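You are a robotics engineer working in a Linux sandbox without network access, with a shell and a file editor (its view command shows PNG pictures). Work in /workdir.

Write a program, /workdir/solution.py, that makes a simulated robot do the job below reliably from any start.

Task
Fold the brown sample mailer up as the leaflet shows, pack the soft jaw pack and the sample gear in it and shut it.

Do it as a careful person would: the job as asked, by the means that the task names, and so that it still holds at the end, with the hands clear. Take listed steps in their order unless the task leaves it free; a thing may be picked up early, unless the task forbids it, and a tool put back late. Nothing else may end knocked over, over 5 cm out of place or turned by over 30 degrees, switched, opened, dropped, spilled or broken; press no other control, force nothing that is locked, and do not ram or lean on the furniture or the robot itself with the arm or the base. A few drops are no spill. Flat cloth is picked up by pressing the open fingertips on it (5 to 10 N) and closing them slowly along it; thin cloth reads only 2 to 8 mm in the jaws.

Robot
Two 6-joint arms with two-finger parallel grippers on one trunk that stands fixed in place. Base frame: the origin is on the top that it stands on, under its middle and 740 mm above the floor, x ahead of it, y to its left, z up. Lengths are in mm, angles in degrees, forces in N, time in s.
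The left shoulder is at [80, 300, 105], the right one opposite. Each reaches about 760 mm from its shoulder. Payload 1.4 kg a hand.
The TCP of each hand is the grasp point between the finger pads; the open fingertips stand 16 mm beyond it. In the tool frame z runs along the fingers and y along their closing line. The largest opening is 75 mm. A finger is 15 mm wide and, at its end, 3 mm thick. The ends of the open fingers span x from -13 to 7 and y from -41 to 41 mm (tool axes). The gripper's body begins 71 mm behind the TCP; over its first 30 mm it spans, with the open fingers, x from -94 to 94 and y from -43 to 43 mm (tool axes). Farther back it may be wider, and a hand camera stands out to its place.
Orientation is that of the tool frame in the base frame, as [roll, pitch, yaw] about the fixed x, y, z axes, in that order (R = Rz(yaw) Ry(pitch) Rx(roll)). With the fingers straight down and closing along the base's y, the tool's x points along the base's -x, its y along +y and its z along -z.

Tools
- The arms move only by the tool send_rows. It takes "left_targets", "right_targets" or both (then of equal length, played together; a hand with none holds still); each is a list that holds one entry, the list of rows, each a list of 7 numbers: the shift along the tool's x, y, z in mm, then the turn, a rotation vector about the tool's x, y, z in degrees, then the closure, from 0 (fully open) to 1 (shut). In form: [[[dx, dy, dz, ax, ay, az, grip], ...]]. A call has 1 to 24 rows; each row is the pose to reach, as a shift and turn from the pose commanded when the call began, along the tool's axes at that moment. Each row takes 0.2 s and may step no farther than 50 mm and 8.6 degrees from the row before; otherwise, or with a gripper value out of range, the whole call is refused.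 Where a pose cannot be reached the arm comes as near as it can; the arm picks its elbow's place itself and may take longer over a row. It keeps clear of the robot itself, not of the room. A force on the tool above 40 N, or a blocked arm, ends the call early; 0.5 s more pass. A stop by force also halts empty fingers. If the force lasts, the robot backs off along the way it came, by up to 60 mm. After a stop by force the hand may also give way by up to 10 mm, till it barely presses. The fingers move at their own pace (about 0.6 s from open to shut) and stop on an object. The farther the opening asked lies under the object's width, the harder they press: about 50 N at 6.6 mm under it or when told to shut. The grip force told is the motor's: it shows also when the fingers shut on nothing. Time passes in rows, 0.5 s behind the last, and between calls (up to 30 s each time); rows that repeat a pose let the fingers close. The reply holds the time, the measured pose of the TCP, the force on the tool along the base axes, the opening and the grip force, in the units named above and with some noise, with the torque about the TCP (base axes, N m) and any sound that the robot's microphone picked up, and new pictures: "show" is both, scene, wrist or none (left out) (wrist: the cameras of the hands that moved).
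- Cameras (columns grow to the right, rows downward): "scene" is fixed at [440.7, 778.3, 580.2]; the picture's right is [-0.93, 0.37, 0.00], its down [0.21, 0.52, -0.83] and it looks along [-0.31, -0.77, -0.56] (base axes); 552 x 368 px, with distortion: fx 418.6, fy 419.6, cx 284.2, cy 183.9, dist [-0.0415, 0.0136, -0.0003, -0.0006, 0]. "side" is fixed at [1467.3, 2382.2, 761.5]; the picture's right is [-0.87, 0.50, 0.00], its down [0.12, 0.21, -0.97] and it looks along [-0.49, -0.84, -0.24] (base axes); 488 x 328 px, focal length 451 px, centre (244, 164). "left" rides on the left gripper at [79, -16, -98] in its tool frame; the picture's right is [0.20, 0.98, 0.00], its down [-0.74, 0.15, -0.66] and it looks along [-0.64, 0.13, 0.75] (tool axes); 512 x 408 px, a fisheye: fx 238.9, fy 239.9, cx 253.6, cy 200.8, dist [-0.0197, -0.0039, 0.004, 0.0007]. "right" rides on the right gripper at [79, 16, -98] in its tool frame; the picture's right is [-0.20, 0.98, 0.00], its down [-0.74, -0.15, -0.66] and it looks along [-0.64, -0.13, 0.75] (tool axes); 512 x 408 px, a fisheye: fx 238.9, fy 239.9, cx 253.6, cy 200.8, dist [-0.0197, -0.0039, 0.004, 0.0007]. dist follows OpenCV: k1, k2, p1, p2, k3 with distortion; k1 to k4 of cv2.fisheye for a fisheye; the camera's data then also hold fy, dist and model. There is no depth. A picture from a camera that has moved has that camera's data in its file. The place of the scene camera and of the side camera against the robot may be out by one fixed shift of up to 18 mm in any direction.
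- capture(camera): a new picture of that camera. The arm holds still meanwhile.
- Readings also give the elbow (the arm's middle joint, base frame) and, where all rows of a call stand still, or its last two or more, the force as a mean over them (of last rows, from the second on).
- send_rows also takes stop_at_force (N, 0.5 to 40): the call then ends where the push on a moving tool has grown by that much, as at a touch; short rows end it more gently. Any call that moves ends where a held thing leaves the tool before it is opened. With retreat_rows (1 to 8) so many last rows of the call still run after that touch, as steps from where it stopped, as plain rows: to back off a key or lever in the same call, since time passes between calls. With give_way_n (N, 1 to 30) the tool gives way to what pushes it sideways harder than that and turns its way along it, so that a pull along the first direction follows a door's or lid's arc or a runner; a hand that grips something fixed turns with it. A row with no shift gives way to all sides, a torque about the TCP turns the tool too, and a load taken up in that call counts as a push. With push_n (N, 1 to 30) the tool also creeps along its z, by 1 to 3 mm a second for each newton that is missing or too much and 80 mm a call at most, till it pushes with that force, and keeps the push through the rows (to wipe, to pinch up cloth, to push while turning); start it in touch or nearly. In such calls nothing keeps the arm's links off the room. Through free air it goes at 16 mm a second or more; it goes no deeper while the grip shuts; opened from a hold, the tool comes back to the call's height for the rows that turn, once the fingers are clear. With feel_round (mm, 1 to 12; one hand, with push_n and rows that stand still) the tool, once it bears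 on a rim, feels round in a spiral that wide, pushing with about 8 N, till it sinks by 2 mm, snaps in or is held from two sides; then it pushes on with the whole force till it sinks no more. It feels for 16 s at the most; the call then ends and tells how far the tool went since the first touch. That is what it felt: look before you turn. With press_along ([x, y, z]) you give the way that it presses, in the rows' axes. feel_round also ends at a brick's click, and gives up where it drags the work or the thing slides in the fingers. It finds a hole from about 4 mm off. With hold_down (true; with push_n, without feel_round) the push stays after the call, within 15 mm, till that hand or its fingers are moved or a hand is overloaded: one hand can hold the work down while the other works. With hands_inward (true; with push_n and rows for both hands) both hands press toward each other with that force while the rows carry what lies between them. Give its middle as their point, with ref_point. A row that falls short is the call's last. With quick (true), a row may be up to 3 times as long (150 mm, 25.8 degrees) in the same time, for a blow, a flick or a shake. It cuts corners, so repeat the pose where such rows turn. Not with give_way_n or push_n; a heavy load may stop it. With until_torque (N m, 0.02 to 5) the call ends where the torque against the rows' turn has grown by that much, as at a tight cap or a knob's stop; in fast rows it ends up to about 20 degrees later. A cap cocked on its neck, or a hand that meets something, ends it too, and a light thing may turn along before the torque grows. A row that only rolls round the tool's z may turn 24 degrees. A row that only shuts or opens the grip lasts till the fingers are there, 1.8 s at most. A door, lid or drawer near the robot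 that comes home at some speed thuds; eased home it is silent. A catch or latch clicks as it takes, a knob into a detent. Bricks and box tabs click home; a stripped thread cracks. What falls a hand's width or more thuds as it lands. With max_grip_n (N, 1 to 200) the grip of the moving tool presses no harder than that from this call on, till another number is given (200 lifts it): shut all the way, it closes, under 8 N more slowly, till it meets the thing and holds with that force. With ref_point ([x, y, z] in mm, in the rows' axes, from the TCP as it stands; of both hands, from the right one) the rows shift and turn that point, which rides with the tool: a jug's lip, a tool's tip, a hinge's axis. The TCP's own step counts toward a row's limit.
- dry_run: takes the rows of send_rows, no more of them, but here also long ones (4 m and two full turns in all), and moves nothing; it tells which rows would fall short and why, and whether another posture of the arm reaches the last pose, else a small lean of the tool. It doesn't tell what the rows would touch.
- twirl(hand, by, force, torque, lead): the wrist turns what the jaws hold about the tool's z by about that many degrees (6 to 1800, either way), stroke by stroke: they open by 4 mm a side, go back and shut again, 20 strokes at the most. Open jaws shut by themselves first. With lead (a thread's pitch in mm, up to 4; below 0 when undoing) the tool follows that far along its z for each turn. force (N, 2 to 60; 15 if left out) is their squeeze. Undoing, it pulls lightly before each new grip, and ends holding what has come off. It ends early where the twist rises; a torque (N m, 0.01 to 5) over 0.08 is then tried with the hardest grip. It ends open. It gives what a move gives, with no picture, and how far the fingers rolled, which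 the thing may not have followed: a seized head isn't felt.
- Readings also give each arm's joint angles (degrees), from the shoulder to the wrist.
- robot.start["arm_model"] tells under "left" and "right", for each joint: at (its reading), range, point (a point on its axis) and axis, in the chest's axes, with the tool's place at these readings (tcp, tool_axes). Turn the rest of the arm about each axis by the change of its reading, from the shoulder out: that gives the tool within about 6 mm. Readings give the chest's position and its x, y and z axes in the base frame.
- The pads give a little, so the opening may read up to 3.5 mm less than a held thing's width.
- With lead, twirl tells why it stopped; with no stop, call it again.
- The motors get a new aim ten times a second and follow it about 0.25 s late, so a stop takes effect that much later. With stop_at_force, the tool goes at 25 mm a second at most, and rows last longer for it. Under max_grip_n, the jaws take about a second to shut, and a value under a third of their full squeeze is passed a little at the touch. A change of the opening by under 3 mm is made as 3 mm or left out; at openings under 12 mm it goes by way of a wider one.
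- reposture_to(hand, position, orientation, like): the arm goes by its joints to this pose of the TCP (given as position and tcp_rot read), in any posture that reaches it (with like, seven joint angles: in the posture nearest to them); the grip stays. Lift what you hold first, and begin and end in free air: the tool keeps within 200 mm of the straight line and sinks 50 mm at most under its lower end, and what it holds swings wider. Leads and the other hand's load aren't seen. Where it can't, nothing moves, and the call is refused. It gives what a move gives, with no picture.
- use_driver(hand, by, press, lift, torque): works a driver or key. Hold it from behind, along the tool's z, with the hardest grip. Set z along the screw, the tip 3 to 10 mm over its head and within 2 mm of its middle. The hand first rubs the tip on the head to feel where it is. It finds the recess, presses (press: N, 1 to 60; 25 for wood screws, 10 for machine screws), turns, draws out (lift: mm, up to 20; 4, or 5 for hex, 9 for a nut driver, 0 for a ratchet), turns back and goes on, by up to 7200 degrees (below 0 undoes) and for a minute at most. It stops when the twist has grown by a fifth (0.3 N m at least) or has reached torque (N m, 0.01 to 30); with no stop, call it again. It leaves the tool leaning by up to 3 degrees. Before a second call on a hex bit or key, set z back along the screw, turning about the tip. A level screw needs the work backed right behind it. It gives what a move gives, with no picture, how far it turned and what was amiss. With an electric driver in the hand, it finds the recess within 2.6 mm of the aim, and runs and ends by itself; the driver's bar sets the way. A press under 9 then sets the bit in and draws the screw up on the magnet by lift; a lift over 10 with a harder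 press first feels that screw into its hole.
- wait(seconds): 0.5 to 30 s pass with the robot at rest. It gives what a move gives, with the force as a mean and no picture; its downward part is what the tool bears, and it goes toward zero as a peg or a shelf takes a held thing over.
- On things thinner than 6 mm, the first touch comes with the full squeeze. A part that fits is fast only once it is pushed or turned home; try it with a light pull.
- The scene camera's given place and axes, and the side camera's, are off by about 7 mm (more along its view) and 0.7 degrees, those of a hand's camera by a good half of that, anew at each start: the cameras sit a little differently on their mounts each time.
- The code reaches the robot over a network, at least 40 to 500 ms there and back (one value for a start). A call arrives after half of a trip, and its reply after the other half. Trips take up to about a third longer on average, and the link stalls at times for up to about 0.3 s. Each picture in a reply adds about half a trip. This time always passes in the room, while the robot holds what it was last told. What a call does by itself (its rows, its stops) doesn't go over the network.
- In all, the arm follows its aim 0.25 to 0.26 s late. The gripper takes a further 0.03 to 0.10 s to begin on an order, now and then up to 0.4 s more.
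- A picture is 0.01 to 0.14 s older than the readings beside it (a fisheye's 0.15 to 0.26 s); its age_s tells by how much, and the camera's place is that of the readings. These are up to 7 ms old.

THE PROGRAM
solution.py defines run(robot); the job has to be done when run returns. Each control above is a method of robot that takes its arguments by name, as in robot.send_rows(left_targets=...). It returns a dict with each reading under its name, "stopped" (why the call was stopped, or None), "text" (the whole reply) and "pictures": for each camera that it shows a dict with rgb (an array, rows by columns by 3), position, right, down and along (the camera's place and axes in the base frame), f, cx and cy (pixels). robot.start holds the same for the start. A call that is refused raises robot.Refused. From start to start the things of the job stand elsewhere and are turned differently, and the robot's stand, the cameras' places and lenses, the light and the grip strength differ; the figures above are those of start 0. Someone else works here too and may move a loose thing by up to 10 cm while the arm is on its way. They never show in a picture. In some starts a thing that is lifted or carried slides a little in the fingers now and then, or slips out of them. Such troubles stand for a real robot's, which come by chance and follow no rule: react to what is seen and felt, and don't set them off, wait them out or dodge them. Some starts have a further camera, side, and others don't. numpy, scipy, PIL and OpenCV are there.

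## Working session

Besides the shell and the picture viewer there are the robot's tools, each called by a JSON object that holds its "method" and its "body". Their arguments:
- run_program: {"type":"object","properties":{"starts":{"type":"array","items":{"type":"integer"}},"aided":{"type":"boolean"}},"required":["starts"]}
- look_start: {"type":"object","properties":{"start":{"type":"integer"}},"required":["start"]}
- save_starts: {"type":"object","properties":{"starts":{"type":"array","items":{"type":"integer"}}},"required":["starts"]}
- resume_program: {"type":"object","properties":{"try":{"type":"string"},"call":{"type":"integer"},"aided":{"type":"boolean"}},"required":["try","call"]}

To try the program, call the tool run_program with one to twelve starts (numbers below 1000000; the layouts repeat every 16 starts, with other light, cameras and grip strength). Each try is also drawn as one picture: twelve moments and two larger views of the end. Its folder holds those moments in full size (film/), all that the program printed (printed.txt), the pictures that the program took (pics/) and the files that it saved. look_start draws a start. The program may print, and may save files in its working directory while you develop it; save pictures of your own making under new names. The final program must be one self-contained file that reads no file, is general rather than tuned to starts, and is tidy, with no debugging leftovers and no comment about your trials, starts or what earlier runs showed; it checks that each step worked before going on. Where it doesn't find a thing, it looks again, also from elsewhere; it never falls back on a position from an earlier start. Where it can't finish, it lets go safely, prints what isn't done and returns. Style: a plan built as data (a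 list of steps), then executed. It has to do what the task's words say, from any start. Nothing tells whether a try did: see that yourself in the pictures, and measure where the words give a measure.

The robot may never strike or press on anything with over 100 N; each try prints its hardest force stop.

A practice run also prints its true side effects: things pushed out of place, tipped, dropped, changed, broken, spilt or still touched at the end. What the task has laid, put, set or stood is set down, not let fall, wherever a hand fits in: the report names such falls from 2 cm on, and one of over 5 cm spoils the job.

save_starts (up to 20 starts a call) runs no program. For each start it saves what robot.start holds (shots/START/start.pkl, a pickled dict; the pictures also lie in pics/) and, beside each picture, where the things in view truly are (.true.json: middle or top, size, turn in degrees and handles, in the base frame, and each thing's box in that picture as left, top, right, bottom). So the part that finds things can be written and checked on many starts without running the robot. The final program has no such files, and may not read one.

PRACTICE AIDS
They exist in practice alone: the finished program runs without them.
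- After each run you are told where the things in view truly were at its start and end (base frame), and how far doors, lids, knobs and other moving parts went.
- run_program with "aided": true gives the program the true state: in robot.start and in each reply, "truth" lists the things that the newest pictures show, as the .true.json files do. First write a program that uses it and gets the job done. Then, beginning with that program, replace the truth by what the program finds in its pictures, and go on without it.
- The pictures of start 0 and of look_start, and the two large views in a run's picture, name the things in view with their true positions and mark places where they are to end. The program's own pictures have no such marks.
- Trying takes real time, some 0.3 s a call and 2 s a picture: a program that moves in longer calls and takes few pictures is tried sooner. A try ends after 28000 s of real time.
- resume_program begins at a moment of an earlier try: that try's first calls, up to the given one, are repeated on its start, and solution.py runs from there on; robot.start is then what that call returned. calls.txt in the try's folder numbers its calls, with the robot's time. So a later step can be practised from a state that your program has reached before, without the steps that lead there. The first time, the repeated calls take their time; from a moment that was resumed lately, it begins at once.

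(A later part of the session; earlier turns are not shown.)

```bash
cd /workdir && cat v2/kin.py v2/cam.py v2/model.py v2/track.py
```

```text
"""Folds the brown sample mailer, packs the soft jaw pack and the sample gear in it, and shuts it.

Lengths are in mm, angles in degrees, forces in N. The mailer's frame lies in the middle of its base, with x towards the front wall.
The hands' cameras follow the card's edges, which also tells how far the arms are from where they read.
"""
import copy
import re
from collections import namedtuple

import cv2
import numpy as np
from numpy.linalg import inv, norm
from scipy.spatial import cKDTree
from scipy.spatial.transform import Rotation

# ---------------------------------------------------------------- Poses and the arms' kinematics

SIDES = ("left", "right")
OTHER = {"left": "right", "right": "left"}
SIGN = {"left": 1, "right": -1}
X, Y, Z = np.eye(3)
LO = np.array([-148, -88, 2, -88, 2, -118.0])
HI = np.array([173, 118, 175, 88, 178, 118.0])


def rot(axis, deg):
    K, a = np.cross(np.eye(3), axis), np.radians(deg)[..., None, None]
    return np.eye(3) + np.sin(a) * K + (1 - np.cos(a)) * (K @ K)


def pose(R=np.eye(3), p=(0, 0, 0)):
    T = np.zeros(R.shape[:-2] + (4, 4))
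    T[..., :3, :3], T[..., :3, 3], T[..., 3, 3] = R, p, 1
    return T


def place_at(x, y, yaw):
    return pose(rot(Z, yaw), (x, y, 0))


def moved(T, p):
    return np.asarray(p, float) @ T[:3, :3].T + T[:3, 3]


def nudge(T, x):
    """T shifted by x[:3] and turned by x[3:] in its own axes."""
    return T @ pose(Rotation.from_rotvec(np.radians(x[3:6])).as_matrix(), x[:3])


def difference(A, B):
    """The nudge that takes A to B."""
    D = inv(A) @ B
    return np.r_[D[:3, 3], np.degrees(Rotation.from_matrix(D[:3, :3]).as_rotvec())]


def between(A, B, t):
    return nudge(A, difference(A, B) * t)


def apart(A, B):
    """The distance and the angle between two poses."""
    return norm(difference(A, B).reshape(2, 3), axis=1)


def wrapped(deg):
    return (deg + 180) % 360 - 180


def links(side, q):
    """The frames of upper arm, forearm, wrist, the wrist's centre and tool; q may be a stack of joint angles."""
    g, q = SIGN[side], np.asarray(q).T
    frames = [pose(rot(Z, -g * q[0]), (60, 300 * g, 105)) @ pose(rot(Y, q[1]), (20, 0, 0))]
    for step in (pose(rot(Y, q[2]), (0, 0, 264)), pose(rot(Y, q[3]), (-60, 0, 245)), pose(rot(X, g * (90 - q[4])), (0, 0, 74)),
                 pose(rot(Z, -g * q[5])) @ pose(p=(44, 0, 166.3))):
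        frames.append(frames[-1] @ step)
    return frames


def fk(side, q):
    return links(side, q)[-1]


def ik(side, T):
    """The joint angles for a pose of the tool; NaN if it is too far away."""
    g = SIGN[side]
    W = moved(T, (-44, 0, -166.3)) - (60, 300 * g, 105)
    yaw = np.degrees(np.arctan2(W[1], W[0]))
    R = rot(Z, -yaw) @ T[:3, :3]
    pitch, swing = np.degrees(np.arctan2(R[0, 2], R[2, 2])) % 360, -np.degrees(np.arcsin(R[1, 2]))
    R = (rot(Y, pitch) @ rot(X, swing)).T @ R
    r, _, h = (np.hypot(W[0], W[1]) - 20, 0, W[2]) - rot(Y, pitch) @ (0, 0, 74)
    a, b = 264.0, np.hypot(245, 60)
    cosine = (r * r + h * h - a * a - b * b) / (2 * a * b)
    bend = np.arccos(cosine) if abs(cosine) <= 1 else np.nan
    shoulder = np.degrees(np.arctan2(r, h) - np.arctan2(b * np.sin(bend), a + b * np.cos(bend)))
    elbow = np.degrees(bend + np.arctan2(60, 245))
    return np.array([-g * yaw, shoulder, elbow, pitch - shoulder - elbow, 90 - g * swing, -g * np.degrees(np.arctan2(R[1, 0], R[0, 0]))])


TIP = pose(p=(1.5, 0, 16))


def jacobian(side, q):
    """Shift (mm) and turn (rad) of the point between the fingertips per radian of each joint."""
    g, (*frames, tool) = SIGN[side], links(side, q)
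    axes = [-g * Z, *(F[:3, 1] for F in frames[:3]), -g * frames[3][:3, 0], -g * frames[3][:3, 2]]
    points = [(60, 300 * g, 0), *(F[:3, 3] for F in frames), frames[3][:3, 3]]
    return np.c_[np.cross(axes, (tool @ TIP)[:3, 3] - np.array(points)), axes].T


def hand(p, yaw, ahead=0.0, aside=0.0):
    """Fingertips at p, the camera looking along yaw; the fingers lean ahead, then to their left."""
    return pose(rot(Z, yaw) @ rot(X, aside) @ rot(Y, 180 - ahead), p)
# ---------------------------------------------------------------- Cameras


class Cam:
    """A picture with its lens and its place (T: camera frame in the base frame)."""

    def __init__(self, pic):
        self.rgb = np.asarray(pic["rgb"])
        R = np.c_[pic["right"], pic["down"], pic["along"]]
        u, _, vt = np.linalg.svd(R)
        self.T = pose(u @ vt, pic["position"])
        self.f = np.array([pic["f"], pic.get("fy", pic["f"])], float)
        self.c = np.array([pic["cx"], pic["cy"]], float)
        self.k = np.zeros(5)
        k = np.asarray(pic.get("dist", []), float)
        self.k[:len(k)] = k
        self.fisheye = pic.get("model") == "fisheye"
        self.h, self.w = self.rgb.shape[:2]

    def pixel(self, P):
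        """Pixels of points given in the camera's frame."""
        k = self.k
        if self.fisheye:
            r = np.maximum(np.hypot(P[..., 0], P[..., 1]), 1e-9)
            t = np.arctan2(r, P[..., 2])
            t2 = np.minimum(t * t, 2.5)
            xy = P[..., :2] * (t * (1 + t2 * (k[0] + t2 * (k[1] + t2 * (k[2] + t2 * k[3])))) / r)[..., None]
        else:
            z = np.maximum(P[..., 2], 1e-3)
            x, y = P[..., 0] / z, P[..., 1] / z
            r2 = np.minimum(x * x + y * y, 2.0)
            g = 1 + r2 * (k[0] + r2 * (k[1] + r2 * k[4]))
            xy = np.stack([x * g + 2 * k[2] * x * y + k[3] * (r2 + 2 * x * x), y * g + k[2] * (r2 + 2 * y * y) + 2 * k[3] * x * y], -1)
        return xy * self.f + self.c

    def project(self, P, T=None):
        T = self.T if T is None else T
        return self.pixel((np.asarray(P, float) - T[:3, 3]) @ T[:3, :3])

    def ray(self, uv):
        """Unit rays in the camera's frame."""
        want = (np.asarray(uv, float) - self.c) / self.f
        xy = want.copy()
        for _ in range(8):
            if self.fisheye:
                t = np.maximum(norm(xy, axis=-1, keepdims=True), 1e-9)
                P = np.concatenate([xy * np.sin(t) / t, np.cos(t)], -1)
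            else:
                P = np.concatenate([xy, np.ones_like(xy[..., :1])], -1)
            xy = xy + want - (self.pixel(P) - self.c) / self.f
        return P / norm(P, axis=-1, keepdims=True)

    def on_level(self, uv, z, T=None):
        T = self.T if T is None else T
        d = self.ray(uv) @ T[:3, :3].T
        return T[:3, 3] + d * ((z - T[2, 3]) / d[..., 2:])
# ---------------------------------------------------------------- The mailer

CARD = 3.0


def build_panels():
    """name: (parent, a point of the crease, the way out from it, outline on the flat blank)."""
    def whole(half):
        return half + [(x, -y) for x, y in reversed(half)]

    panels = {
        "base": (None, (0, 0), (1, 0), [(57, -98.3), (57, 98.3), (-57, 98.3), (-57, -98.3)]),
        "front": ("base", (57, 0), (1, 0), whole([(57, 95), (118, 95)])),
        "back": ("base", (-57, 0), (-1, 0), whole([(-57, 95), (-118.5, 95)])),
        "lid": ("back", (-118.5, 0), (-1, 0), whole([(-118.5, 87), (-228, 87)])),
        "tuck": ("lid", (-228, 0), (-1, 0), whole([(-228, 82.7), (-261.7, 82.5), (-271.5, 79.8), (-280.2, 70.9), (-283, 61)])),
    }
    ear = [(60.4, 95), (60.8, 145.8), (62, 147.7), (99.9, 147.7), (114.1, 122.7), (115.8, 95)]
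    wing = [(-120.9, 87), (-123.6, 101), (-133.6, 115.1), (-150.9, 129.4), (-167.1, 139.2), (-203.1, 139.2), (-221.8, 87)]
    for side, s in SIGN.items():
        def put(name, parent, y, outline):
            panels[f"{side} {name}"] = (parent, (0, s * y), (0, s), [(a, s * b) for a, b in outline])

        put("outer", "base", 98.3, [(57.6, 98.3), (58, 159.5), (-58, 159.5), (-57.6, 98.3)])
        put("top", f"{side} outer", 159.5, [(54, 159.5), (54, 166.3), (-54, 166.3), (-54, 159.5)])
        put("inner", f"{side} top", 166.3, [(54, 166.3), (51.1, 225.7), (-51.1, 225.7), (-54, 166.3)])
        put("front ear", "front", 95, ear)
        put("back ear", "back", 95, [(-a, b) for a, b in ear])
        put("wing", "lid", 87, wing)
    return {k: (p, np.array([*h, CARD / 2]), np.array([*u, 0.0]), np.array(o, float)) for k, (p, h, u, o) in panels.items()}


PANELS = build_panels()
NAMES = list(PANELS)


def borne_by(name):
    """The numbers of a panel and of all that hang on it."""
    return [NAMES.index(name)] + [i for n in NAMES if PANELS[n][0] == name for i in borne_by(n)]


def folded(angles):
    """For each panel, what takes its points on the flat blank to their place in the mailer's frame."""
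    out = {}
    for name, (parent, hinge, way, _) in PANELS.items():
        if parent is None:
            out[name] = np.eye(4)
        elif not angles.get(name):
            out[name] = out[parent]
        else:
            R = rot(np.cross(way, Z), angles[name])
            out[name] = out[parent] @ pose(R, hinge - R @ hinge)
    return out


def depth_inside(outline, xy):
    """How far points lie inside a convex outline (below 0 outside)."""
    d = np.roll(outline, -1, 0) - outline
    n = np.c_[-d[:, 1], d[:, 0]] / norm(d, axis=1)[:, None]
    n *= np.sign(((outline.mean(0) - outline) * n).sum(1))[:, None]
    return (xy @ n.T - (outline * n).sum(1)).min(-1)


def build_edges(step=4.0):
    """Points along the blank's edges and creases: their panel, the panel that the crease folds (0 for none), place, outward normal."""
    rows = []

    def add(panel, fold, a, b, inner):
        length = norm(b - a)
        n = np.array([b[1] - a[1], a[0] - b[0]]) / length
        n *= np.sign((a - inner) @ n)
        for t in np.arange(2.5, length - 2, step * (2 if fold else 1)):
            rows.append((panel, fold, *(a + (b - a) * t / length), *n))

    for i, (parent, _, _, outline) in list(enumerate(PANELS.values()))[1:]:
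        for a, b in zip(outline, outline[1:]):
            add(i, 0, a, b, outline.mean(0))
        add(i, i, outline[-1], outline[0], outline.mean(0))
        add(NAMES.index(parent), i, outline[0], outline[-1], PANELS[parent][3].mean(0))
    for corner in ((1, 1), (1, -1), (-1, 1), (-1, -1)):
        slot = np.array([(18, 89.6), (18, 94.3), (42, 94.3), (42, 89.6), (18, 89.6)]) * corner
        for a, b in zip(slot, slot[1:]):
            add(0, 0, a, b, a + b - slot[:4].mean(0))
    rows = np.array(rows)
    panel, fold, xy, normal = rows[:, 0].astype(int), rows[:, 1].astype(int), rows[:, 2:4], rows[:, 4:]
    joined = np.any([depth_inside(p[3], xy + 0.8 * normal) > 0 for p in PANELS.values()], 0) & (panel > 0)
    notch = (xy[:, 0] > 110) & (abs(xy[:, 1]) < 12)
    tab = (abs(xy[:, 1]) > 225) & (abs(abs(xy[:, 0]) - 30) < 12)
    keep = (fold > 0) | ~(joined | notch | tab)
    return panel[keep], fold[keep], np.c_[xy, 0 * fold][keep], np.c_[normal, 0 * fold][keep]


EDGE_PANEL, EDGE_FOLD, EDGE_PLACE, EDGE_NORMAL = build_edges()
# ---------------------------------------------------------------- Finding the card in pictures


class View(Cam):
    """A picture made ready for finding the card's edges in it."""

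    def __init__(self, pic):
        super().__init__(pic)
        rgb = cv2.GaussianBlur(self.rgb.astype(np.float32), (0, 0), 0.7)
        rgb *= 210 / np.percentile(rgb.max(2), 90)
        r, g, b = self.logs = np.log(rgb + 15).transpose(2, 0, 1)
        self.tones = np.dstack([(r + g + b) / 3, 2.5 * (r - g), 1.5 * (g - b)])
        self.brown = np.clip((cv2.GaussianBlur(r - g, (0, 0), 1) - 0.02) / 0.1, 0, 1)
        dark = cv2.morphologyEx(((rgb.max(2) < 88) & (self.brown < 0.7)).astype(np.uint8), cv2.MORPH_OPEN, np.ones((5, 5), np.uint8))
        self.blind = cv2.dilate(dark, np.ones((7, 7), np.uint8)).astype(np.float32)

    def hide(self, points, T):
        """Marks what lies behind a convex body as not to be seen."""
        hull = cv2.convexHull(self.project(points, T).round().astype(np.int32))
        cv2.fillConvexPoly(self.blind, hull, 1)
        cv2.polylines(self.blind, [hull], True, 1, 5)


def placed(frames, panel, P):
    F = np.array([frames[n] for n in NAMES])[panel]
    return np.einsum("nij,nj->ni", F[:, :3, :3], P) + F[:, :3, 3]


def visible_edges(angles, eye, panels):
    """The edges of these panels that the eye sees: their numbers, their places on the flat blank, and whether other card lies behind them."""
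    frames = folded(angles)
    eyes = np.array([moved(inv(frames[n]), eye) for n in NAMES])
    to_eye = eyes[EDGE_PANEL] - EDGE_PLACE
    bend = np.array([angles.get(n, 0) for n in NAMES])[EDGE_FOLD]
    face = np.where(to_eye[:, 2] > CARD / 2, 1, -1)
    face = np.where((EDGE_FOLD == 0) & ((to_eye * EDGE_NORMAL).sum(1) > 0), -face, face)
    flat = EDGE_PLACE + CARD / 2 * ((1 + face)[:, None] * Z - (face * np.tan(np.radians(np.clip(bend, -120, 120)) / 2))[:, None] * EDGE_NORMAL)
    P, hidden, backed = placed(frames, EDGE_PANEL, flat), False, False
    for i, (name, e) in enumerate(zip(NAMES, eyes)):
        p = moved(inv(frames[name]), P)
        share = (e[2] - CARD / 2) / np.where(abs(e[2] - p[:, 2]) < 1e-6, 1e-6, e[2] - p[:, 2])
        depth = np.where((share > 0) & (EDGE_PANEL != i), depth_inside(PANELS[name][3], e[:2] + share[:, None] * (p[:, :2] - e[:2])), -99)
        hidden |= (depth > np.where(abs(p[:, 2] - CARD / 2) < 2, 1, -1.5)) & (share < 1)
        backed |= (depth > 1) & (share > 1)
    seen = np.nonzero(~hidden & np.isin(EDGE_PANEL, panels) & ((EDGE_FOLD == 0) | (abs(bend) > 30) & (abs(bend) < 120)))[0]
    return seen, flat[seen], backed[seen]


def match_edges(view, T, angles, panels, reach):
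    """Seeks each visible edge across its course; T is the camera in the mailer's frame."""
    frames = folded(angles)
    edge, flat, backed = visible_edges(angles, T[:3, 3], panels)
    panel, N = EDGE_PANEL[edge], EDGE_NORMAL[edge]
    uv, along, out = (view.project(placed(frames, panel, flat + d), T) for d in (0, np.cross(N, Z), N))
    along = (along - uv) / np.maximum(norm(along - uv, axis=1, keepdims=True), 1e-6)
    n = along[:, ::-1] * (1, -1)
    out = ((out - uv) * n).sum(1)
    n *= np.where(out < 0, -1, 1)[:, None]
    steps = np.arange(-reach - 2, reach + 2.01, 0.5)
    line = uv[:, None] + n[:, None] * steps[:, None]
    tones = sum(remapped(view.tones, line + k * along[:, None]) for k in (-1.5, 0, 1.5)) / 3
    slope = norm(tones[:, :-4] - tones[:, 4:], axis=2)
    brown = remapped(view.brown, line)
    brown = np.pad(brown, ((0, 0), (2, 2)), "edge")
    either = (EDGE_FOLD[edge] > 0) | (abs(out) < 0.15)
    slope *= np.where(either[:, None], np.maximum(brown[:, :-8], brown[:, 8:]), brown[:, :-8]) > 0.5
    slope[remapped(view.blind, line, 1)[:, 2:-2] > 0.01] = 0
    peak = np.where((slope[:, 1:-1] >= slope[:, :-2]) & (slope[:, 1:-1] >= slope[:, 2:]) & (slope[:, :-2] * slope[:, 2:] > 0), slope[:, 1:-1], 0)
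    j = (np.minimum(peak, 0.2 + 0.2 * peak) * (1 - 0.4 * (steps[3:-3] / reach) ** 2)).argmax(1)
    a, b, c = (slope[np.arange(len(j)), j + k] for k in range(3))
    offset = steps[3:-3][j] + 0.25 * np.clip((a - c) / np.minimum(a - 2 * b + c, -1e-6), -2, 2)
    seen = remapped(view.blind, uv[:, None], 1)[:, 0] < 0.01
    found = seen & (peak.max(1) > 0.07)
    return dict(edge=edge, panel=panel, flat=flat, backed=backed, seen=seen, found=found, at=uv + n * offset[:, None], normal=n, offset=offset, uv=uv, strength=b)


def remapped(image, uv, outside=0.0):
    if not len(uv):
        return np.zeros(uv.shape[:2] + image.shape[2:])
    return cv2.remap(image, uv.astype(np.float32), None, cv2.INTER_LINEAR, borderValue=outside)


def scan_fold(view, T, angles, panels, name, doubt):
    """The angle of a fold at which these panels fit the picture best, or None if no angle stands out."""
    tries, merits = np.arange(-56, 93 if name == "lid" else 124, 2.0), []
    for angle in tries:
        m = match_edges(view, T, {**angles, name: angle}, panels, 2.5)
        support = m["found"] * np.minimum(m["strength"] / 0.2, 1) * np.exp(-(m["offset"] / 1.8) ** 2)
        cell = np.unique(m["uv"][m["seen"]] // 5 @ (1, 1000), return_inverse=True)[1]
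        merits.append((np.bincount(cell, support[m["seen"]]) / np.bincount(cell) - 0.4).sum())
    merits = np.array(merits) - np.minimum(0.4 * ((tries - angles[name]) / doubt) ** 2, 7)
    best = merits.argmax()
    return tries[best] if merits[best] > merits[abs(tries - tries[best]) > 9].max() + 3 else None


def seek_card(views, angles, about, mm, deg):
    """The place of the mailer, within so many mm and degrees, where its outline parts brown from other colours best."""
    frames = folded(angles)
    for step in (18, 6):
        grid = np.stack(np.meshgrid(*[np.arange(-r, r + 1, d) for r, d in ((mm, step), (mm, step), (deg, step / 3))]), -1).reshape(-1, 3) + about
        turn, merit = np.exp(1j * np.radians(grid[:, 2:])), 0
        for view in views:
            edge, flat, backed = visible_edges(angles, moved(inv(place_at(*about)), view.T[:3, 3]), range(1, len(NAMES)))
            pick = np.nonzero(~backed)[0][::4]
            brown = view.brown - 0.5
            brown[view.blind > 0] = 0
            for side in (1, -1):
                P = placed(frames, EDGE_PANEL[edge[pick]], flat[pick] - side * 0.7 * step * EDGE_NORMAL[edge[pick]])
                xy = (P[:, 0] + 1j * P[:, 1]) * turn + grid[:, :1] + 1j * grid[:, 1:2]
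                uv = view.project(np.dstack([xy.real, xy.imag, 0 * xy.real + P[:, 2]]))
                merit = merit + side * remapped(brown, uv).sum(1)
        about, mm, deg = grid[merit.argmax()], step, step / 2
    return about


def fit_card(view, state, panels, cov, reaches):
    """Fits what state(x) gives, the camera in the mailer's frame and the folds, to the picture's edges."""
    x, prior = np.zeros(len(cov)), inv(cov)
    for reach in reaches:
        m = match_edges(view, *state(x), panels, reach)
        ok = m["found"]

        def miss(x):
            T, angles = state(x)
            return ((view.project(placed(folded(angles), m["panel"][ok], m["flat"][ok]), T) - m["at"][ok]) * m["normal"][ok]).sum(1)

        soft, r = reach / 5, miss(x)
        J = np.array([(miss(x + 0.01 * e) - r) / 0.01 for e in np.eye(len(x))]).T
        for _ in range(5):
            w = np.minimum(m["strength"][ok] / 0.25, 1) / (1 + (r / soft) ** 2) / (3 * soft) ** 2
            H = J.T @ (J * w[:, None]) + prior
            x = x - np.linalg.solve(H, J.T @ (w * r) + prior @ x)
            r = miss(x)
    m = match_edges(view, *state(x), panels, 3)
    good = m["found"] & (abs(m["offset"]) < 1.3)
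    return dict(x=x, cov=inv(H), good=good, seen=m["seen"], score=good.sum() / max(m["seen"].sum(), 1), match=m)


def find_fingertips(view, mount, width):
    """Pixels of the two open fingertips; mount is the camera in the tool's frame."""
    grey = view.rgb.astype(np.float32).max(2)
    found = []
    for s in (1, -1):
        tip, root = view.project([(6, s * (width / 2 + 1.2), 15.5), (6, s * (width / 2 + 3), 0)], mount)
        way = (tip - root) / norm(tip - root)
        grid = np.stack(np.meshgrid(np.arange(-32, 32, 0.25), np.arange(-45, 28, 0.25)), -1)
        uv = tip + grid[..., :1] * (way[1], -way[0]) + grid[..., 1:] * way
        patch = remapped(grey, uv)
        level = (np.percentile(patch[:40], 12) + np.median(patch[-120:])) / 2
        count, labels, stats, _ = cv2.connectedComponentsWithStats((patch < level).astype(np.uint8))
        if count < 2:
            return None
        finger = labels == 1 + stats[1:, cv2.CC_STAT_AREA].argmax()
        last = np.nonzero(finger.any(1))[0].max()
        if not finger[0].any() or not 40 < last < len(patch) - 8:
            return None
        middle = int(round(np.nonzero(finger[last - 10:last + 1])[1].mean()))
        found.append(uv[last, middle])
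    return np.array(found)
```

```bash
cd /workdir && cat v2/room.py v2/dbg.py; cat tools/mk2.sh tools/sub.py tools/trace.py tools/folds.py; ls tools
```

```text
# ---------------------------------------------------------------- Room to move


class Trouble(Exception):
    """A step has gone wrong; it may be tried again."""


def rod(a, b, radius):
    """Balls (x, y, z, radius) that stand for a rod."""
    count = int(norm(np.subtract(b, a)) / max(1.4 * radius, 9)) + 2
    return np.c_[np.linspace(a, b, count), np.full(count, radius)]


# Sections of a finger: z, how far its sloping edge stands out, half its thickness.
FINGER_SECTIONS = [(15, 5, 1.5), (4, 14, 2.5), (-7, 23, 4), (-20, 35, 6), (-35, 55, 9), (-51, 92, 11)]
FINGER_CORNERS = np.array([(x, y, z) for z, back, r in FINGER_SECTIONS for x in (-back, 7) for y in (0, 2 * r)])
FINGER_BALLS = np.vstack([rod((r - back, r, z), (7 - r, r, z), r) for z, back, r in FINGER_SECTIONS])
HAND_BALLS = np.vstack([rod((-81, y, -74), (-6, y, -74), 14) for y in (-32, 0, 32)] + [rod((10, 0, -118), (60, 0, -110), 12), rod((84, -16, -108), (84, 16, -108), 17)])
LINK_BALLS = [(4, rod((-44, 0, -105), (-44, 0, -190), 31)), (2, rod((-30, 0, 74), (-80, 0, 74), 36)), (2, rod((0, -12, 0), (0, 12, 0), 36)),
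              (1, rod((-60, 0, 40), (-60, 0, 245), 30)), (0, rod((0, 0, 0), (0, 0, 264), 36))]
FIXED_BALLS = np.vstack([rod((0, 0, 25), (0, 0, 50), 47), rod((0, 0, 90), (0, 0, 520), 22)] + [[(60, y, 20, 48), (60, y, 105, 68)] for y in (300, -300)])


def arm_balls(side, q, width):
    """For a stack of joint angles: the balls of fingers, hand, wrist (three parts), forearm and upper arm."""
    frames = links(side, q)
    finger = FINGER_BALLS + np.multiply.outer(width * np.ones(len(q)), (0, 0.5, 0, 0))[:, None]
    parts = [(4, np.concatenate([finger, finger * (1, -1, 1, 1)], 1)), (4, HAND_BALLS)] + LINK_BALLS
    out = []
    for link, balls in parts:
        balls = balls + np.zeros((len(q), 1, 1))
        balls[..., :3] = balls[..., :3] @ frames[link][:, :3, :3].transpose(0, 2, 1) + frames[link][:, None, :3, 3]
        out.append(balls)
    return out


def ball_gaps(a, b):
    """How far each of the balls a is from the nearest of the balls b."""
    square = (a[..., :3] ** 2).sum(-1)[..., None] + (b[..., :3] ** 2).sum(-1)[..., None, :] - 2 * a[..., :3] @ b[..., :3].swapaxes(-1, -2)
    return (np.sqrt(abs(square)) - b[..., None, :, 3]).min(-1) - a[..., 3]


class Room:
    """What one arm has to keep clear of: the table with the things at its sides, the robot, these balls and the standing card."""

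    def __init__(self, side, balls, mailer=np.eye(4), angles=()):
        self.side, self.balls = side, np.vstack([FIXED_BALLS, *balls])
        self.panels = [(inv(mailer @ F), PANELS[name][3]) for name, F in folded(dict(angles)).items() if abs(F - np.eye(4)).max() > 3]

    def gaps(self, q, width):
        """The gap round each ball of the arm, the fingers' first, for a stack of joint angles."""
        *parts, upper = arm_balls(self.side, q, width)
        balls = np.concatenate(parts, 1)
        P = balls[..., :3]
        gap = np.minimum(P[..., 2] - np.where(abs(P[..., 1]) > 350, 40, CARD), np.where(abs(P[..., 1]) < 300, P[..., 0] + 50, 999))
        for frame, outline in self.panels:
            p = moved(frame, P)
            gap = np.minimum(gap, np.hypot(p[..., 2] - CARD / 2, np.minimum(depth_inside(outline, p[..., :2]), 0)) - CARD / 2)
        gap = np.minimum(gap - balls[..., 3], ball_gaps(balls, self.balls))
        own = ball_gaps(np.concatenate(parts[:2], 1), np.concatenate([parts[-1], upper], 1))
        gap[:, :own.shape[1]] = np.minimum(gap[:, :own.shape[1]], own + 10)
        return gap

    def ease(self, q, width):
        """How far these joint angles keep from the joints' limits, and all but the fingers from what is in the room."""
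        limits = np.minimum(q - LO - (0, 50, 20, 0, 15, 0), HI - q - (0, 0, 20, 0, 15, 0)).min()
        return -999 if np.isnan(q).any() else min(limits, self.gaps(q, width)[:, 2 * len(FINGER_BALLS):].min())

    def route(self, qa, qb, widths):
        """Joint angles and openings along a clear way from qa to qb: straight, or bent at three knots by a random search."""
        times, rng = np.array([0, 0.2, 0.5, 0.8, 1]), np.random.default_rng(0)
        straight = qa + np.outer(times, qb - qa)

        def rate(knots):
            lengths = norm(np.diff(knots, axis=0) * (6, 6, 6, 4, 3.5, 2), axis=1) + 1
            t = np.interp(np.linspace(0, lengths.sum(), int(lengths.sum() / 14) + 3), np.r_[0, lengths.cumsum()], times)
            q, width = np.array([np.interp(t, times, joint) for joint in knots.T]).T, np.interp(t, (0, 1), widths)
            gap = self.gaps(q, width)
            least = gap.min(1)
            wanted = np.minimum(18, np.minimum(least[0] + 0.1 * np.arange(len(t)) ** 2, least[-1] + 0.1 * np.arange(len(t))[::-1] ** 2))
            return (np.maximum(24 - gap, 0) ** 3).sum() / 400 + lengths.sum(), (least - wanted).min(), q, width

        best, centre = rate(straight), straight
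        for turn in range(30):
            if best[1] > -1 - turn / 3:
                return best[2:]
            spread = 16 * 0.85 ** (turn % 10)
            tries = centre + np.pad(spread * (rng.normal(size=(16, 1, 6)) + rng.normal(size=(16, 3, 6))) * 0.7, ((0, 0), (1, 1), (0, 0)))
            tries[:, 1:-1] = np.clip(tries[:, 1:-1], LO + 7, HI - 7)
            rated = sorted(((rate(knots), knots) for knots in [centre, *tries]), key=lambda pair: pair[0][0])
            centre = np.average([knots for _, knots in rated[:3]], 0, (4, 2, 1))
            best = max([best, rated[0][0]], key=lambda result: result[1])
        raise Trouble(f"no clear way for the {self.side} hand")
import pickle, glob, time, os, sys
np.set_printoptions(precision=1, suppress=True, linewidth=200)
LOG, MARKS, TRUE, SWAP = [], {}, {}, {"left": "right", "right": "left"}
VERBOSE = os.path.exists("/workdir/verbose")


def my_name(n):
    n = n.replace("brown sample mailer", "").strip()
    if not n: return "M"
    w = [SWAP.get(x, x) for x in n.split() if x != "wall"]
    if "wing" in w: w = [x for x in w if x != "lid"]
    if "tuck" in w: w = ["tuck"]
    return " ".join(w)


def short(n):
    return n if " " not in n else "".join(w[0] for w in n.split())


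Plain = Rig


class Rig(Plain):
    n, tag, t0 = 0, "", time.time()

    def __init__(self, robot):
        self.fresh, self.notes = {}, []
        if os.path.exists("/workdir/resume.txt"):
            run, name = open("/workdir/resume.txt").read().split()
            state, belief, last = pickle.load(open(glob.glob(f"/workdir/runs/{run}*/marks.pkl")[0], "rb"))[name]
            self.__dict__.update(state); self.robot, self.last = robot, last
            self.things, self.inside = ({globals()[k]: v for k, v in d.items()} for d in (self.things, self.inside))
            self.belief = Belief.__new__(Belief); self.belief.__dict__.update(belief)
        else:
            Plain.__init__(self, robot)

    def call(self, name, **args):
        self.n += 1
        reply = Plain.call(self, name, **args)
        t = reply.get("truth") or []
        if isinstance(t, dict): t = t.get("things", t)
        if reply.get("pictures"):
            self.fresh = {my_name(x["name"]): x for x in t}; TRUE.update(self.fresh)
        for l in reply["text"].split("\n"):
            if any(w in l for w in ("stopped", "heard", "out of reach")): self.note(f"{self.n}!{l[:70]}")
        d = {k: v for k, v in reply.items() if k not in ("arm_model", "pictures", "truth")}
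        LOG.append(dict(n=self.n, tag=self.tag, name=name, d=d, x=self.belief.x.copy(), P=self.belief.P.copy() if reply.get("pictures") else None, mounts=self.belief.mounts,
                        pics={s: {k: v for k, v in p.items() if k != "rgb"} for s, p in (reply.get("pictures") or {}).items()}, fresh=self.fresh if reply.get("pictures") else {},
                        goal=dict(self.goal), width=dict(self.width), load=dict(self.load), clock=time.time()))
        return reply

    def note(self, text):
        self.notes.append(text)

    def study(self, view):
        ok = Plain.study(self, view)
        f = self.belief.fit(view); LOG[-1].setdefault("fits", []).append((view.side, f["score"], int(f["seen"].sum()), self.belief.x.copy()))
        if not ok or f["score"] < 0.6: self.note(f"{self.n}{view.side[0]}:{f['score']:.2f}/{f['seen'].sum()}")
        return ok

    def spy(self, s, tag=""):
        """a picture only for the log (does not count as a look)"""
        self.picture(s); told = self.__dict__.setdefault("told", {}); o = []
        for n in FOLDS:
            if n in self.fresh and abs(self.fresh[n]["now"] - told.get(n, 0)) >= 2:
                told[n] = self.fresh[n]["now"]; o.append(f"{short(n)}={told[n]:.0f}")
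        T = self.tips(s)[:3, 3]; v = lambda a: ",".join(f"{x:.0f}" for x in a)
        self.note(f"\n   {self.n} {tag} {s[0]}({v(T)}) e({v(T - self.aim(s).T[:3, 3])}) w{self.opening(s)} " + " ".join(o))

    def status(self):
        o, A, U = [], self.belief.angles(), self.belief.unsure(); told = self.__dict__.setdefault("told", {})
        if "M" in TRUE:
            e = self.belief.place() - (*TRUE["M"]["centre"][:2], TRUE["M"]["yaw"] - 90); e[2] = (e[2] + 90) % 180 - 90
            if abs(e).max() > 8 or abs(e[2]) > 2.5 or TRUE["M"]["tilt"]: o.append(f"Merr{e} tilt{TRUE['M']['tilt']}")
        for n in FOLDS:
            v = TRUE[n]["now"] if n in TRUE else A[n]
            wrong = abs(v - A[n]) > 4 or n in U
            if abs(v - told.get(n, 0)) >= 3 or wrong != told.get(n + "?", False):
                told[n], told[n + "?"] = v, wrong; o.append(f"{short(n)}={v:.0f}" + (f"[{A[n]:.0f}{'?' * (n in U)}]" if wrong else ""))
        o += self.notes; self.notes = []
        return " ".join(o)

    def mark(self, name):
        state = {k: v for k, v in self.__dict__.items() if k not in ("robot", "belief", "last")}
        for key in ("things", "inside"): state[key] = {"PACK" if t is PACK else "GEAR": v for t, v in state[key].items()}
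        MARKS[str(name)] = copy.deepcopy((state, self.belief.__dict__, {k: v for k, v in self.last.items() if k != "pictures"}))

    def save(self):
        pickle.dump(LOG, open("log.pkl", "wb")); pickle.dump(MARKS, open("marks.pkl", "wb"))
        print(f"real {time.time() - Rig.t0:.0f}s cpu {time.process_time():.0f}s")
#!/bin/bash
# usage: mk2.sh [final] -> solution.py from v2/
cd /workdir; : > solution.py
if [ "$1" = final ]; then L="kin cam model track things belief room rig touch ops ops2"; else L="kin cam model track things belief room rig touch dbg ops ops2"; fi
for f in $L; do cat v2/$f.py >> solution.py; printf '\n\n' >> solution.py; done; cat v2/plan.py >> solution.py
[ "$1" = final ] && sed -i '/#D$/d' solution.py
python3 -m py_compile solution.py
def sub(p,a,b):
    p='/workdir/v2/'+p; s=open(p).read(); assert s.count(a)==1,(p,a,s.count(a)); open(p,'w').write(s.replace(a,b))
"""trace.py RUN_START a b: where the fingertips were (mailer frame by belief) after each call"""
exec(open('/workdir/tools/c2.py').read())
L=pickle.load(open(rundir(sys.argv[1])[0]+'/log.pkl','rb')); a,b=map(int,sys.argv[2:4]); last={}; before={}
v=lambda a:",".join(f"{x:.0f}" for x in a)
for l in L:
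    last.update(l['d'])
    if not a<=l['n']<=b: continue
    B=Belief(l['mounts']); B.x=l['x']; o=[]
    for s in SIDES:
        q=ik(s,reading(last,s)); T=inv(B.mailer())@B.tool(s,q)@TIP; A=inv(B.mailer())@B.tool(s,l['goal'][s])@TIP
        if s in before and abs(before[s]-q).max()<0.3 and s not in l['pics']: continue
        before[s]=q
        o.append(f"{s[0]}({v(T[:3,3])}) e({v((T-A)[:3,3])}) w{last[s+'_gripper_width']:.0f} g{last[s+'_grasp_force']:.0f} F({v(np.array(last[s+'_contact_force'])@B.mailer()[:3,:3])})")
    f=l.get('fits'); M=l['fresh'].get('M')
    print(l['n'],l['name'][:4],*o,*([f"fit {x[1]:.2f}/{x[2]}" for x in f] if f else []),f"M({v(B.place())})" if l['pics'] else '',f"true({v([*M['centre'][:2],M['yaw']-90])})" if M else '',*[x[:150] for x in l['d']['text'].split('\n') if any(w in x for w in ('stopped','heard','out of reach'))])
"""folds.py RUN_START a b: true folds at each picture"""
exec(open('/workdir/tools/c2.py').read())
L=pickle.load(open(rundir(sys.argv[1])[0]+'/log.pkl','rb')); a,b=map(int,sys.argv[2:4]); told={}
for l in L:
    o=[]
    for n,t in l['fresh'].items():
        if n in FOLDS and abs(t['now']-told.get(n,0))>=1: told[n]=t['now']; o.append(f"{n if ' ' not in n else ''.join(w[0] for w in n.split())}={t['now']:.0f}")
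    if a<=l['n']<=b and l['pics']: print(l['n'],*l['pics'],*o)
c2.py
common.py
folds.py
geom.py
mk.sh
mk2.sh
mock.py
mock2.py
mock_old.py
mockall.sh
mockhook.py
mocksum.sh
mont.py
opt.py
plan.py
scanbench.py
scaneval.py
show.py
show2.py
sub.py
things.py
trace.py
```

```bash
cd /workdir && ls runs | tail -12 && for s in 0 2 3 5; do echo "== $s"; cat runs/069_start$s/printed.txt | cut -c1-420; done; cat tools/c2.py
```

```text
063_start1
064_start1
065_start1
066_start1
067_start1
068_start1
069_start0
069_start2
069_start3
069_start5
cal.pkl
cal2.pkl
== 0
0@26 
1@40 
2@61 gear 0.95 [1. 0.] aside [ 280. -340.   70.]
3@71 front=16 left -35.0 -1 w61.1 at-1.6 w56.4 w56.1
4@85 front=76 
   78 butt l(73,51,8) e(-4,1,2) w75.0 front=22 
   80 50 l(56,52,32) e(-3,2,-1) w75.0 front=49
5@103 tuck=13 carry left [-1, -35, 8] 22/22 w55.8 at-1.1 w49.6 w49.6
6@120 Merr[-8.   1.   0.4] tilt0 front=71[76] back=83[88] lid=-16[-23] tuck=13[5?] lbe=-34[-18] rbe=-34[-35?] rw=-1 
   114 squashed r(-4,-53,27) e(9,2,3) w0.0 front=71 back=149 lid=-36 lbe=-34 rbe=-34 rw=-6
7@146 Merr[-10.4   3.9   0.4] tilt0 front=76 back=77 tuck=13 lbe=-16 ri=12 rbe=-16 carry left [-1, 35, 8] 13/21 carry right [-1, -35, 8] 5/5 w58.9 at-2.1 w54.2 w53.9
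8@156 Merr[-11.5   1.5   0.6] tilt0 li=12 w58.6 at-2.7 w55.5 w55.5
9@177 front=66 lid=-16 lfe=81 lbe=79
10@198 rfe=82 rbe=81
11@235 back=87 lfe=81 lbe=79 
   211 righted r(-17,97,17) e(3,0,-5) w2.8 front=87 back=91 lbe=89 
   217 clamped r(-1,97,13) e(1,1,-1) w2.2 back=83 lfe=89 walls 87.3 85.3 
   222 roll5 l(28,-103,70) e(1,-0,-1) w60.5 ro=90 rt=6 ri=20 rfe=90 rbe=90 
   224 roll9 l(19,-83,29) e(1,12,3) w28.5 lfe=91 lbe=91 rt=85 ri=70 226!heard: click, click 
   227 pushed l(18,-93,23) e(4,2,3) w9.6 rt=80 ri=100
12@261 walls 88.8 89.1 
   246 roll5 r(28,104,71) e(1,1,-1) w61.1 lo=90 lt=7 li=21 lfe=90 lbe=90 
   248 roll9 r(19,90,28) e(1,-5,2) w21.1 lt=96 li=65 
   251 pushed r(20,91,26) e(6,-4,6) w18.3 lt=85 li=80 253!heard: click, click 
   254 pushed r(19,95,21) e(5,0,3) w9.3 lt=83 li=98
Could not pack the soft jaw pack yet: the soft jaw pack is not where it was.
  295 
Could not pack the soft jaw pack yet: the soft jaw pack is not where it was.
  340 inside 0.00 inside 0.00
Not done: pack the soft jaw pack; pack the sample gear; fold in the first wing; fold in the second wing; bend the tuck flap; shut the lid.
real 1635s cpu 46s
== 2
0@26 26r:0.59/282
1@40 
2@61 gear 0.94 [-1.  1.] aside [ 290. -350.    1.]
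3@71 front=17 left 35.0 -1 w61.2 at-2.2 w59.2 w57.5
4@85 front=77 
   78 butt l(74,52,6) e(-3,2,1) w75.1 front=21 
   80 50 l(57,53,31) e(-2,3,-1) w75.1 front=49
5@103 tuck=14 carry left [-1, -35, 8] 19/19 w55.8 at-0.6 w50.3 w50.0
6@120 front=70[77] back=159[90] lid=-52[-24] tuck=13[8] lbe=-70[-39] rbe=-69[-35?] rw=-6[0] 
   114 squashed r(2,-57,19) e(15,-2,-4) w0.0 front=70 back=159 lid=-52 lbe=-70 rbe=-69 rw=-6
7@146 front=77 back=82 lid=-25 lbe=-34[-38] ri=13 rbe=-36 rw=-1 carry left [-1, 35, 8] 13/21 carry right [-1, -35, 8] 5/5 w58.8 at-2.1 w54.4 w54.4
  failed 156 w58.5 at-3.9 w54.1 w44.5
8@165 li=13 w59.8 at-5.5 w56.4 w56.4
9@185 front=67 tuck=13 lfe=82 lbe=78 lw=-21[0]
10@205 rfe=82 rbe=79 rw=-13[0]
  failed 251 front=77[70?] lfe=82 lbe=78 ro=0[38] rt=72[0] ri=26[13] rfe=92[82] rbe=93[79] 
   218 righted r(-21,98,20) e(2,1,-5) w2.4 front=87 back=92 lbe=90 
   224 clamped r(-1,98,12) e(1,1,-2) w2.0 back=89 lfe=90 walls 88.4 88.4 
   229 roll5 l(25,-107,68) e(-2,-4,-3) w61.2 ro=16 rt=102 ri=28 
   231 roll9 l(22,-92,26) e(4,3,0) w22.4 ro=2 rt=133 rfe=96 rbe=96 
   234 pushed l(19,-94,26) e(5,1,6) w2.7 ro=-0 rt=121 ri=43 rfe=92 rbe=92 
   237 pushed l(19,-94,25) e(5,1,7) w2.7  
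   240 pushed l(19,-94,24) e(5,1,7) w2.7  
   243 pushed l(19,-94,23) e(5,1,8) w2.7 rt=119 ri=46 
   246 pushed l(19,-94,23) e(5,1,9) w2.7 ri=49 251l:0.57/253
  failed 297 front=77[70?] lfe=82 lbe=78 rt=72[0] ri=29[13] 
   264 righted r(-22,98,23) e(2,1,-5) w2.4 front=88 lbe=90 ro=6 rfe=82 rbe=79 
   270 clamped r(1,99,13) e(3,2,-1) w2.0 lfe=89 272l:0.55/429 walls 87.8 88.7 
   275 roll5 l(28,-104,69) e(1,-1,-2) w58.5 ro=9 rt=102 ri=31 
   277 roll9 l(19,-95,27) e(1,-0,1) w11.2 ro=-0 rt=121 ri=43 rfe=91 rbe=92 
   280 pushed l(20,-93,24) e(6,2,4) w2.7 rt=116 ri=49 
   283 pushed l(19,-93,24) e(5,2,6) w2.7  
   286 pushed l(19,-92,24) e(5,3,7) w2.7  
   289 pushed l(19,-93,23) e(5,2,7) w2.7 ri=51 
   292 pushed l(19,-93,21) e(5,2,7) w2.7 
Not done: roll in the first side; roll in the second side; pack the soft jaw pack; pack the sample gear; fold in the first wing; fold in the second wing; bend the tuck flap; shut the lid.
real 1625s cpu 45s
== 3
0@26 Merr[ 8.6 -2.2 -0.1] tilt0
1@40 Merr[ 8.6 -2.2 -0.1] tilt0 pack 0.95 [-2. -1.] aside [300. 360.   0.]
2@43 Merr[ 8.6 -2.2 -0.1] tilt0
3@52 Merr[ 9.5 -4.1  0.3] tilt0 front=17 right -70.0 1 w61.2 at-3.3 w59.1 w55.9
4@66 Merr[9.4 1.9 0.2] tilt0 front=76 
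   59 butt r(74,-52,6) e(-4,-2,1) w75.0 front=22 
   61 50 r(55,-54,31) e(-4,-4,-1) w75.0 front=49
  failed 85 carry left [-1, -35, 8] 25/25 w55.9 at-0.4 w45.1 w42.6
  failed 94 Merr[ 9.  -0.1 -0.6] tilt0 w57.5 at0.5 w47.4 w41.2
  failed 103 Merr[8.7 0.8 0.1] tilt0 w55.0 at-0.8 w46.7 w39.3
  failed 112 Merr[ 9.3 -1.5 -0.3] tilt0 tuck=14[7] w55.9 at-1.0 w48.5 w48.3
Not done: lift the tuck flap; stand the back wall up; lift the edge of the first side; lift the edge of the second side; fold in the ears of the second side; fold in the ears of the first side; roll in the first side; roll in the second side; pack the soft jaw pack; pack the sample gear; fold in the first wing; fold in the second wing; bend the tuck flap; shut the lid.
real 447s cpu 16s
== 5
0@26 Merr[9.1 3.5 0.9] tilt0
1@40 Merr[9.1 3.5 0.9] tilt0 pack 0.95 [-1. -1.] aside [280. 350.   0.]
2@55 Merr[9.1 3.5 0.9] tilt0 gear 0.94 [ 0. -1.] aside [ 320. -390.    4.]
  failed 65 left 35.0 -1 w60.9 at-13.0 w57.3 w44.1
  failed 74 left 35.0 -1 w62.1 at-12.5 w51.0 w45.3 shifted [-18. -12.   3.] 0.12
  failed 83 left 35.0 -1 w59.7 at-14.1 w50.1 w44.4 shifted [-24. -12.   3.] 0.06
  failed 92 left 70.0 -1 w60.6 at-10.5 w52.2 w46.5 shifted [-18.  -6.   3.] 0.61
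Not done: lift the front wall; stand the front wall up; lift the tuck flap; stand the back wall up; lift the edge of the first side; lift the edge of the second side; fold in the ears of the second side; fold in the ears of the first side; roll in the first side; roll in the second side; pack the soft jaw pack; pack the sample gear; fold in the first wing; fold in the second wing; bend the tuck flap; shut the lid.
real 344s cpu 14s
import sys, pickle, json, glob, os, time
for f in ('kin','cam','model','track','belief','room','rig','touch','things'):
    if os.path.exists(f'/workdir/v2/{f}.py'): exec(open(f'/workdir/v2/{f}.py').read())
np.set_printoptions(precision=1,suppress=True,linewidth=200)
def reading(d,s): return pose(Rotation.from_euler('xyz',d[s+'_tcp_rot'],degrees=True).as_matrix(),d[s+'_position'])
def rundir(r):
    r=str(r); a=r.split('_'); return sorted(glob.glob(f'/workdir/runs/{int(a[0]):03d}_start'+(a[1] if len(a)>1 else '*')))
def shots(run):
    """every hand picture of a run dir: view (with pose), belief before it, truth"""
    L=pickle.load(open(run+'/log.pkl','rb')); T={}; last={}
    files=iter(sorted(f for f in glob.glob(run+'/pics/*.png') if '/000_' not in f)[-sum(len(l['pics']) for l in L):])
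    for l in L:
        T.update(l['fresh']); last.update(l['d']); l['d']=dict(last)
        for s,p in l['pics'].items():
            def make(l=l,s=s,p=p,after=False,file=next(files)):
                B=Belief(l['mounts']); B.x=l['x'].copy(); B.P=l['P'].copy()
                if after and l.get('fits'): B.x=l['fits'][-1][3].copy()
                v=View(dict(p,rgb=cv2.imread(file)[...,::-1])); v.side=s; v.joints=ik(s,reading(l['d'],s)); v.T=B.mailer()@B.eye(s,v.joints)
                for g in (1,-1): v.hide((FINGER_CORNERS+(0,l['d'][s+'_gripper_width']/2,0))*(1,g,1),B.mount(s))
                return v,B
            yield dict(run=run[14:],n=l['n'],s=s,make=make,true=dict(T),fresh=l['fresh'],l=l)
def overlay(view,B,sc=1):
    im=cv2.resize(view.rgb[...,::-1],None,fx=sc,fy=sc,interpolation=cv2.INTER_CUBIC if sc>1 else cv2.INTER_AREA)
    if B is not None:
        m=match_edges(view,B.eye(view.side,view.joints),B.angles(),range(len(NAMES)),3)
        for p,g,s in zip(m['uv'],m['found']&(abs(m['offset'])<1.3),m['seen']):
            if s: cv2.circle(im,tuple(int(round((v+.5)*sc-.5)) for v in p),1 if sc>1 else 0,(0,255,0) if g else (0,0,255),-1)
    return im
def label(im,t): cv2.putText(im,t,(3,14),0,.5,(0,255,255),1); return im
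def montage(ims,cols,out='/workdir/pics/m.png'):
    h=max(i.shape[0] for i in ims);w=max(i.shape[1] for i in ims); W=np.zeros((h*((len(ims)+cols-1)//cols),w*cols,3),np.uint8)
    for k,i in enumerate(ims): W[h*(k//cols):h*(k//cols)+i.shape[0],w*(k%cols):w*(k%cols)+i.shape[1]]=i
    cv2.imwrite(out,W)
```

```bash
cd /workdir && python3 tools/trace.py 69_3 76 112; python3 tools/trace.py 69_0 95 103; python3 tools/trace.py 69_2 147 165
```

```text
76 send l(-86,-9,77) e(169,-54,35) w63 g0 F(-2,0,0) r(-400,-35,120) e(-0,2,-0) w75 g0 F(1,-1,-0)  
77 send l(-257,47,42) e(-3,2,0) w74 g0 F(1,-1,-0)  
78 capt l(-257,47,42) e(-3,2,0) w74 g0 F(1,-1,-0) fit 0.92/129 M(262,100,90) true(254,99,90)
79 send l(-260,45,10) e(0,0,0) w56 g0 F(0,1,1)  
80 send l(-255,44,3) e(-6,-1,3) w56 g1 F(1,-0,1)  
81 send l(-258,46,1) e(-4,2,-0) w45 g11 F(-3,1,15)  
82 send l(-253,45,13) e(-2,1,-4) w43 g0 F(-4,-1,8)  
83 wait  
84 send l(-253,45,56) e(-0,1,-1) w75 g0 F(3,0,-1)  
85 capt l(-253,45,56) e(-0,1,-1) w75 g0 F(3,0,-1) fit 0.91/119 M(261,99,90) true(256,103,89)
86 send l(-255,45,43) e(-0,0,1) w75 g0 F(1,0,0)  
87 capt l(-255,45,43) e(-0,0,1) w75 g0 F(1,0,0) fit 0.95/139 M(263,105,90) true(256,103,89)
88 send l(-258,46,10) e(2,1,1) w57 g0 F(4,0,-1)  
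89 send l(-255,44,3) e(-6,-1,2) w58 g1 F(3,1,2)  
90 send l(-258,46,1) e(-3,1,-0) w47 g12 F(-3,-0,15)  
91 send l(-251,44,12) e(1,0,-4) w41 g0 F(-3,-1,10)  
92 wait  
93 send l(-254,44,57) e(0,-1,-0) w75 g0 F(1,0,-0)  
94 capt l(-254,44,57) e(0,-1,-0) w75 g0 F(1,0,-0) fit 0.96/125 M(263,104,90) true(256,110,90)
95 send l(-256,45,43) e(-1,0,0) w75 g0 F(-1,-0,0)  
96 capt l(-256,45,43) e(-1,0,0) w75 g0 F(-1,-0,0) fit 0.92/146 M(265,110,89) true(256,110,90)
97 send l(-260,45,10) e(-0,-0,1) w55 g0 F(-4,-2,0)  
98 send l(-255,44,3) e(-6,-1,2) w55 g1 F(-3,-1,3)  
99 send l(-257,46,0) e(-3,2,-1) w47 g7 F(-1,1,15)  
100 send l(-250,45,11) e(1,1,-5) w39 g0 F(-3,0,10)  
101 wait  
102 send l(-253,45,57) e(-0,1,-0) w74 g0 F(-1,-1,-1)  
103 capt l(-253,45,57) e(-0,1,-0) w74 g0 F(-1,-1,-1) fit 0.98/124 M(265,110,90) true(257,116,89)
104 send l(-255,45,41) e(-0,0,-1) w74 g0 F(2,0,-0)  
105 capt l(-255,45,41) e(-0,0,-1) w74 g0 F(2,0,-0) fit 0.92/147 M(266,117,89) true(257,116,89)
106 send l(-259,45,9) e(1,0,-0) w56 g0 F(3,1,-0)  
107 send l(-254,44,3) e(-5,-1,2) w56 g1 F(-4,-1,1)  
108 send l(-257,46,0) e(-3,2,-1) w48 g9 F(-2,0,14)  
109 send l(-251,45,15) e(-1,0,-1) w48 g8 F(-4,0,11)  
110 wait  
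111 send l(-253,44,57) e(-1,0,-0) w75 g0 F(-0,-0,-0)  
112 capt l(-253,44,57) e(-1,0,-0) w75 g0 F(-0,-0,-0) fit 0.92/128 M(266,116,89) true(259,117,89)
95 send l(-257,46,43) e(-3,1,1) w75 g0 F(1,0,0) r(-400,-40,122) e(1,-0,2) w75 g0 F(0,-0,0)  
96 capt l(-257,46,43) e(-3,1,1) w75 g0 F(1,0,0) fit 0.91/129 M(260,102,90) true(266,100,90)
97 send l(-260,45,11) e(-0,-0,2) w56 g0 F(1,0,0)  
98 send l(-254,45,2) e(-5,-0,1) w56 g1 F(-1,2,1)  
99 send l(-256,47,-1) e(-2,2,-2) w50 g10 F(-3,0,15)  
100 send l(-246,47,14) e(5,2,-2) w50 g10 F(-4,1,11)  
101 wait  
102 send l(-252,44,57) e(1,-0,0) w74 g0 F(3,1,-0)  
103 capt l(-252,44,57) e(1,-0,0) w74 g0 F(3,1,-0) fit 0.96/112 M(259,100,90) true(268,104,90)
147 send l(-19,-300,119) e(2,-0,-1) w75 g0 F(-1,-0,0) r(-15,299,119) e(2,-1,-1) w74 g0 F(0,0,0)  
148 send r(36,196,41) e(0,0,-2) w74 g0 F(-0,1,0)  
149 capt r(36,196,41) e(0,0,-2) w74 g0 F(-0,1,0) fit 0.90/139 M(281,-1,180) true(282,-2,-180)
150 send r(36,202,10) e(-0,0,-0) w58 g0 F(-1,-1,1)  
151 send r(37,193,0) e(1,2,-2) w58 g0 F(2,2,1)  
152 send r(37,196,-1) e(-0,4,-3) w54 g8 F(0,1,12)  
153 send r(37,184,12) e(0,-4,-6) w44 g0 F(1,2,9)  
154 wait  
155 send r(37,189,61) e(0,-1,2) w75 g0 F(1,0,-1)  
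156 capt r(37,189,61) e(0,-1,2) w75 g0 F(1,0,-1) fit 0.91/132 M(281,0,180) true(284,5,-180)
157 send r(37,196,43) e(1,0,-0) w75 g0 F(2,1,-0)  
158 capt r(37,196,43) e(1,0,-0) w75 g0 F(2,1,-0) fit 0.83/145 M(279,6,180) true(284,5,-180)
159 send r(36,202,11) e(0,0,1) w60 g0 F(-0,-0,0)  
160 send r(38,190,1) e(2,-0,-1) w60 g1 F(2,3,2)  
161 send r(38,193,-1) e(-0,2,-3) w56 g9 F(0,2,12)  
162 send r(39,185,17) e(1,-2,-2) w56 g8 F(1,4,13)  
163 wait  
164 send r(37,188,61) e(-0,-1,3) w75 g0 F(-1,-1,-0)  
165 capt r(37,188,61) e(-0,-1,3) w75 g0 F(-1,-1,-0) fit 0.87/136 M(279,6,180) true(285,12,-181)
```

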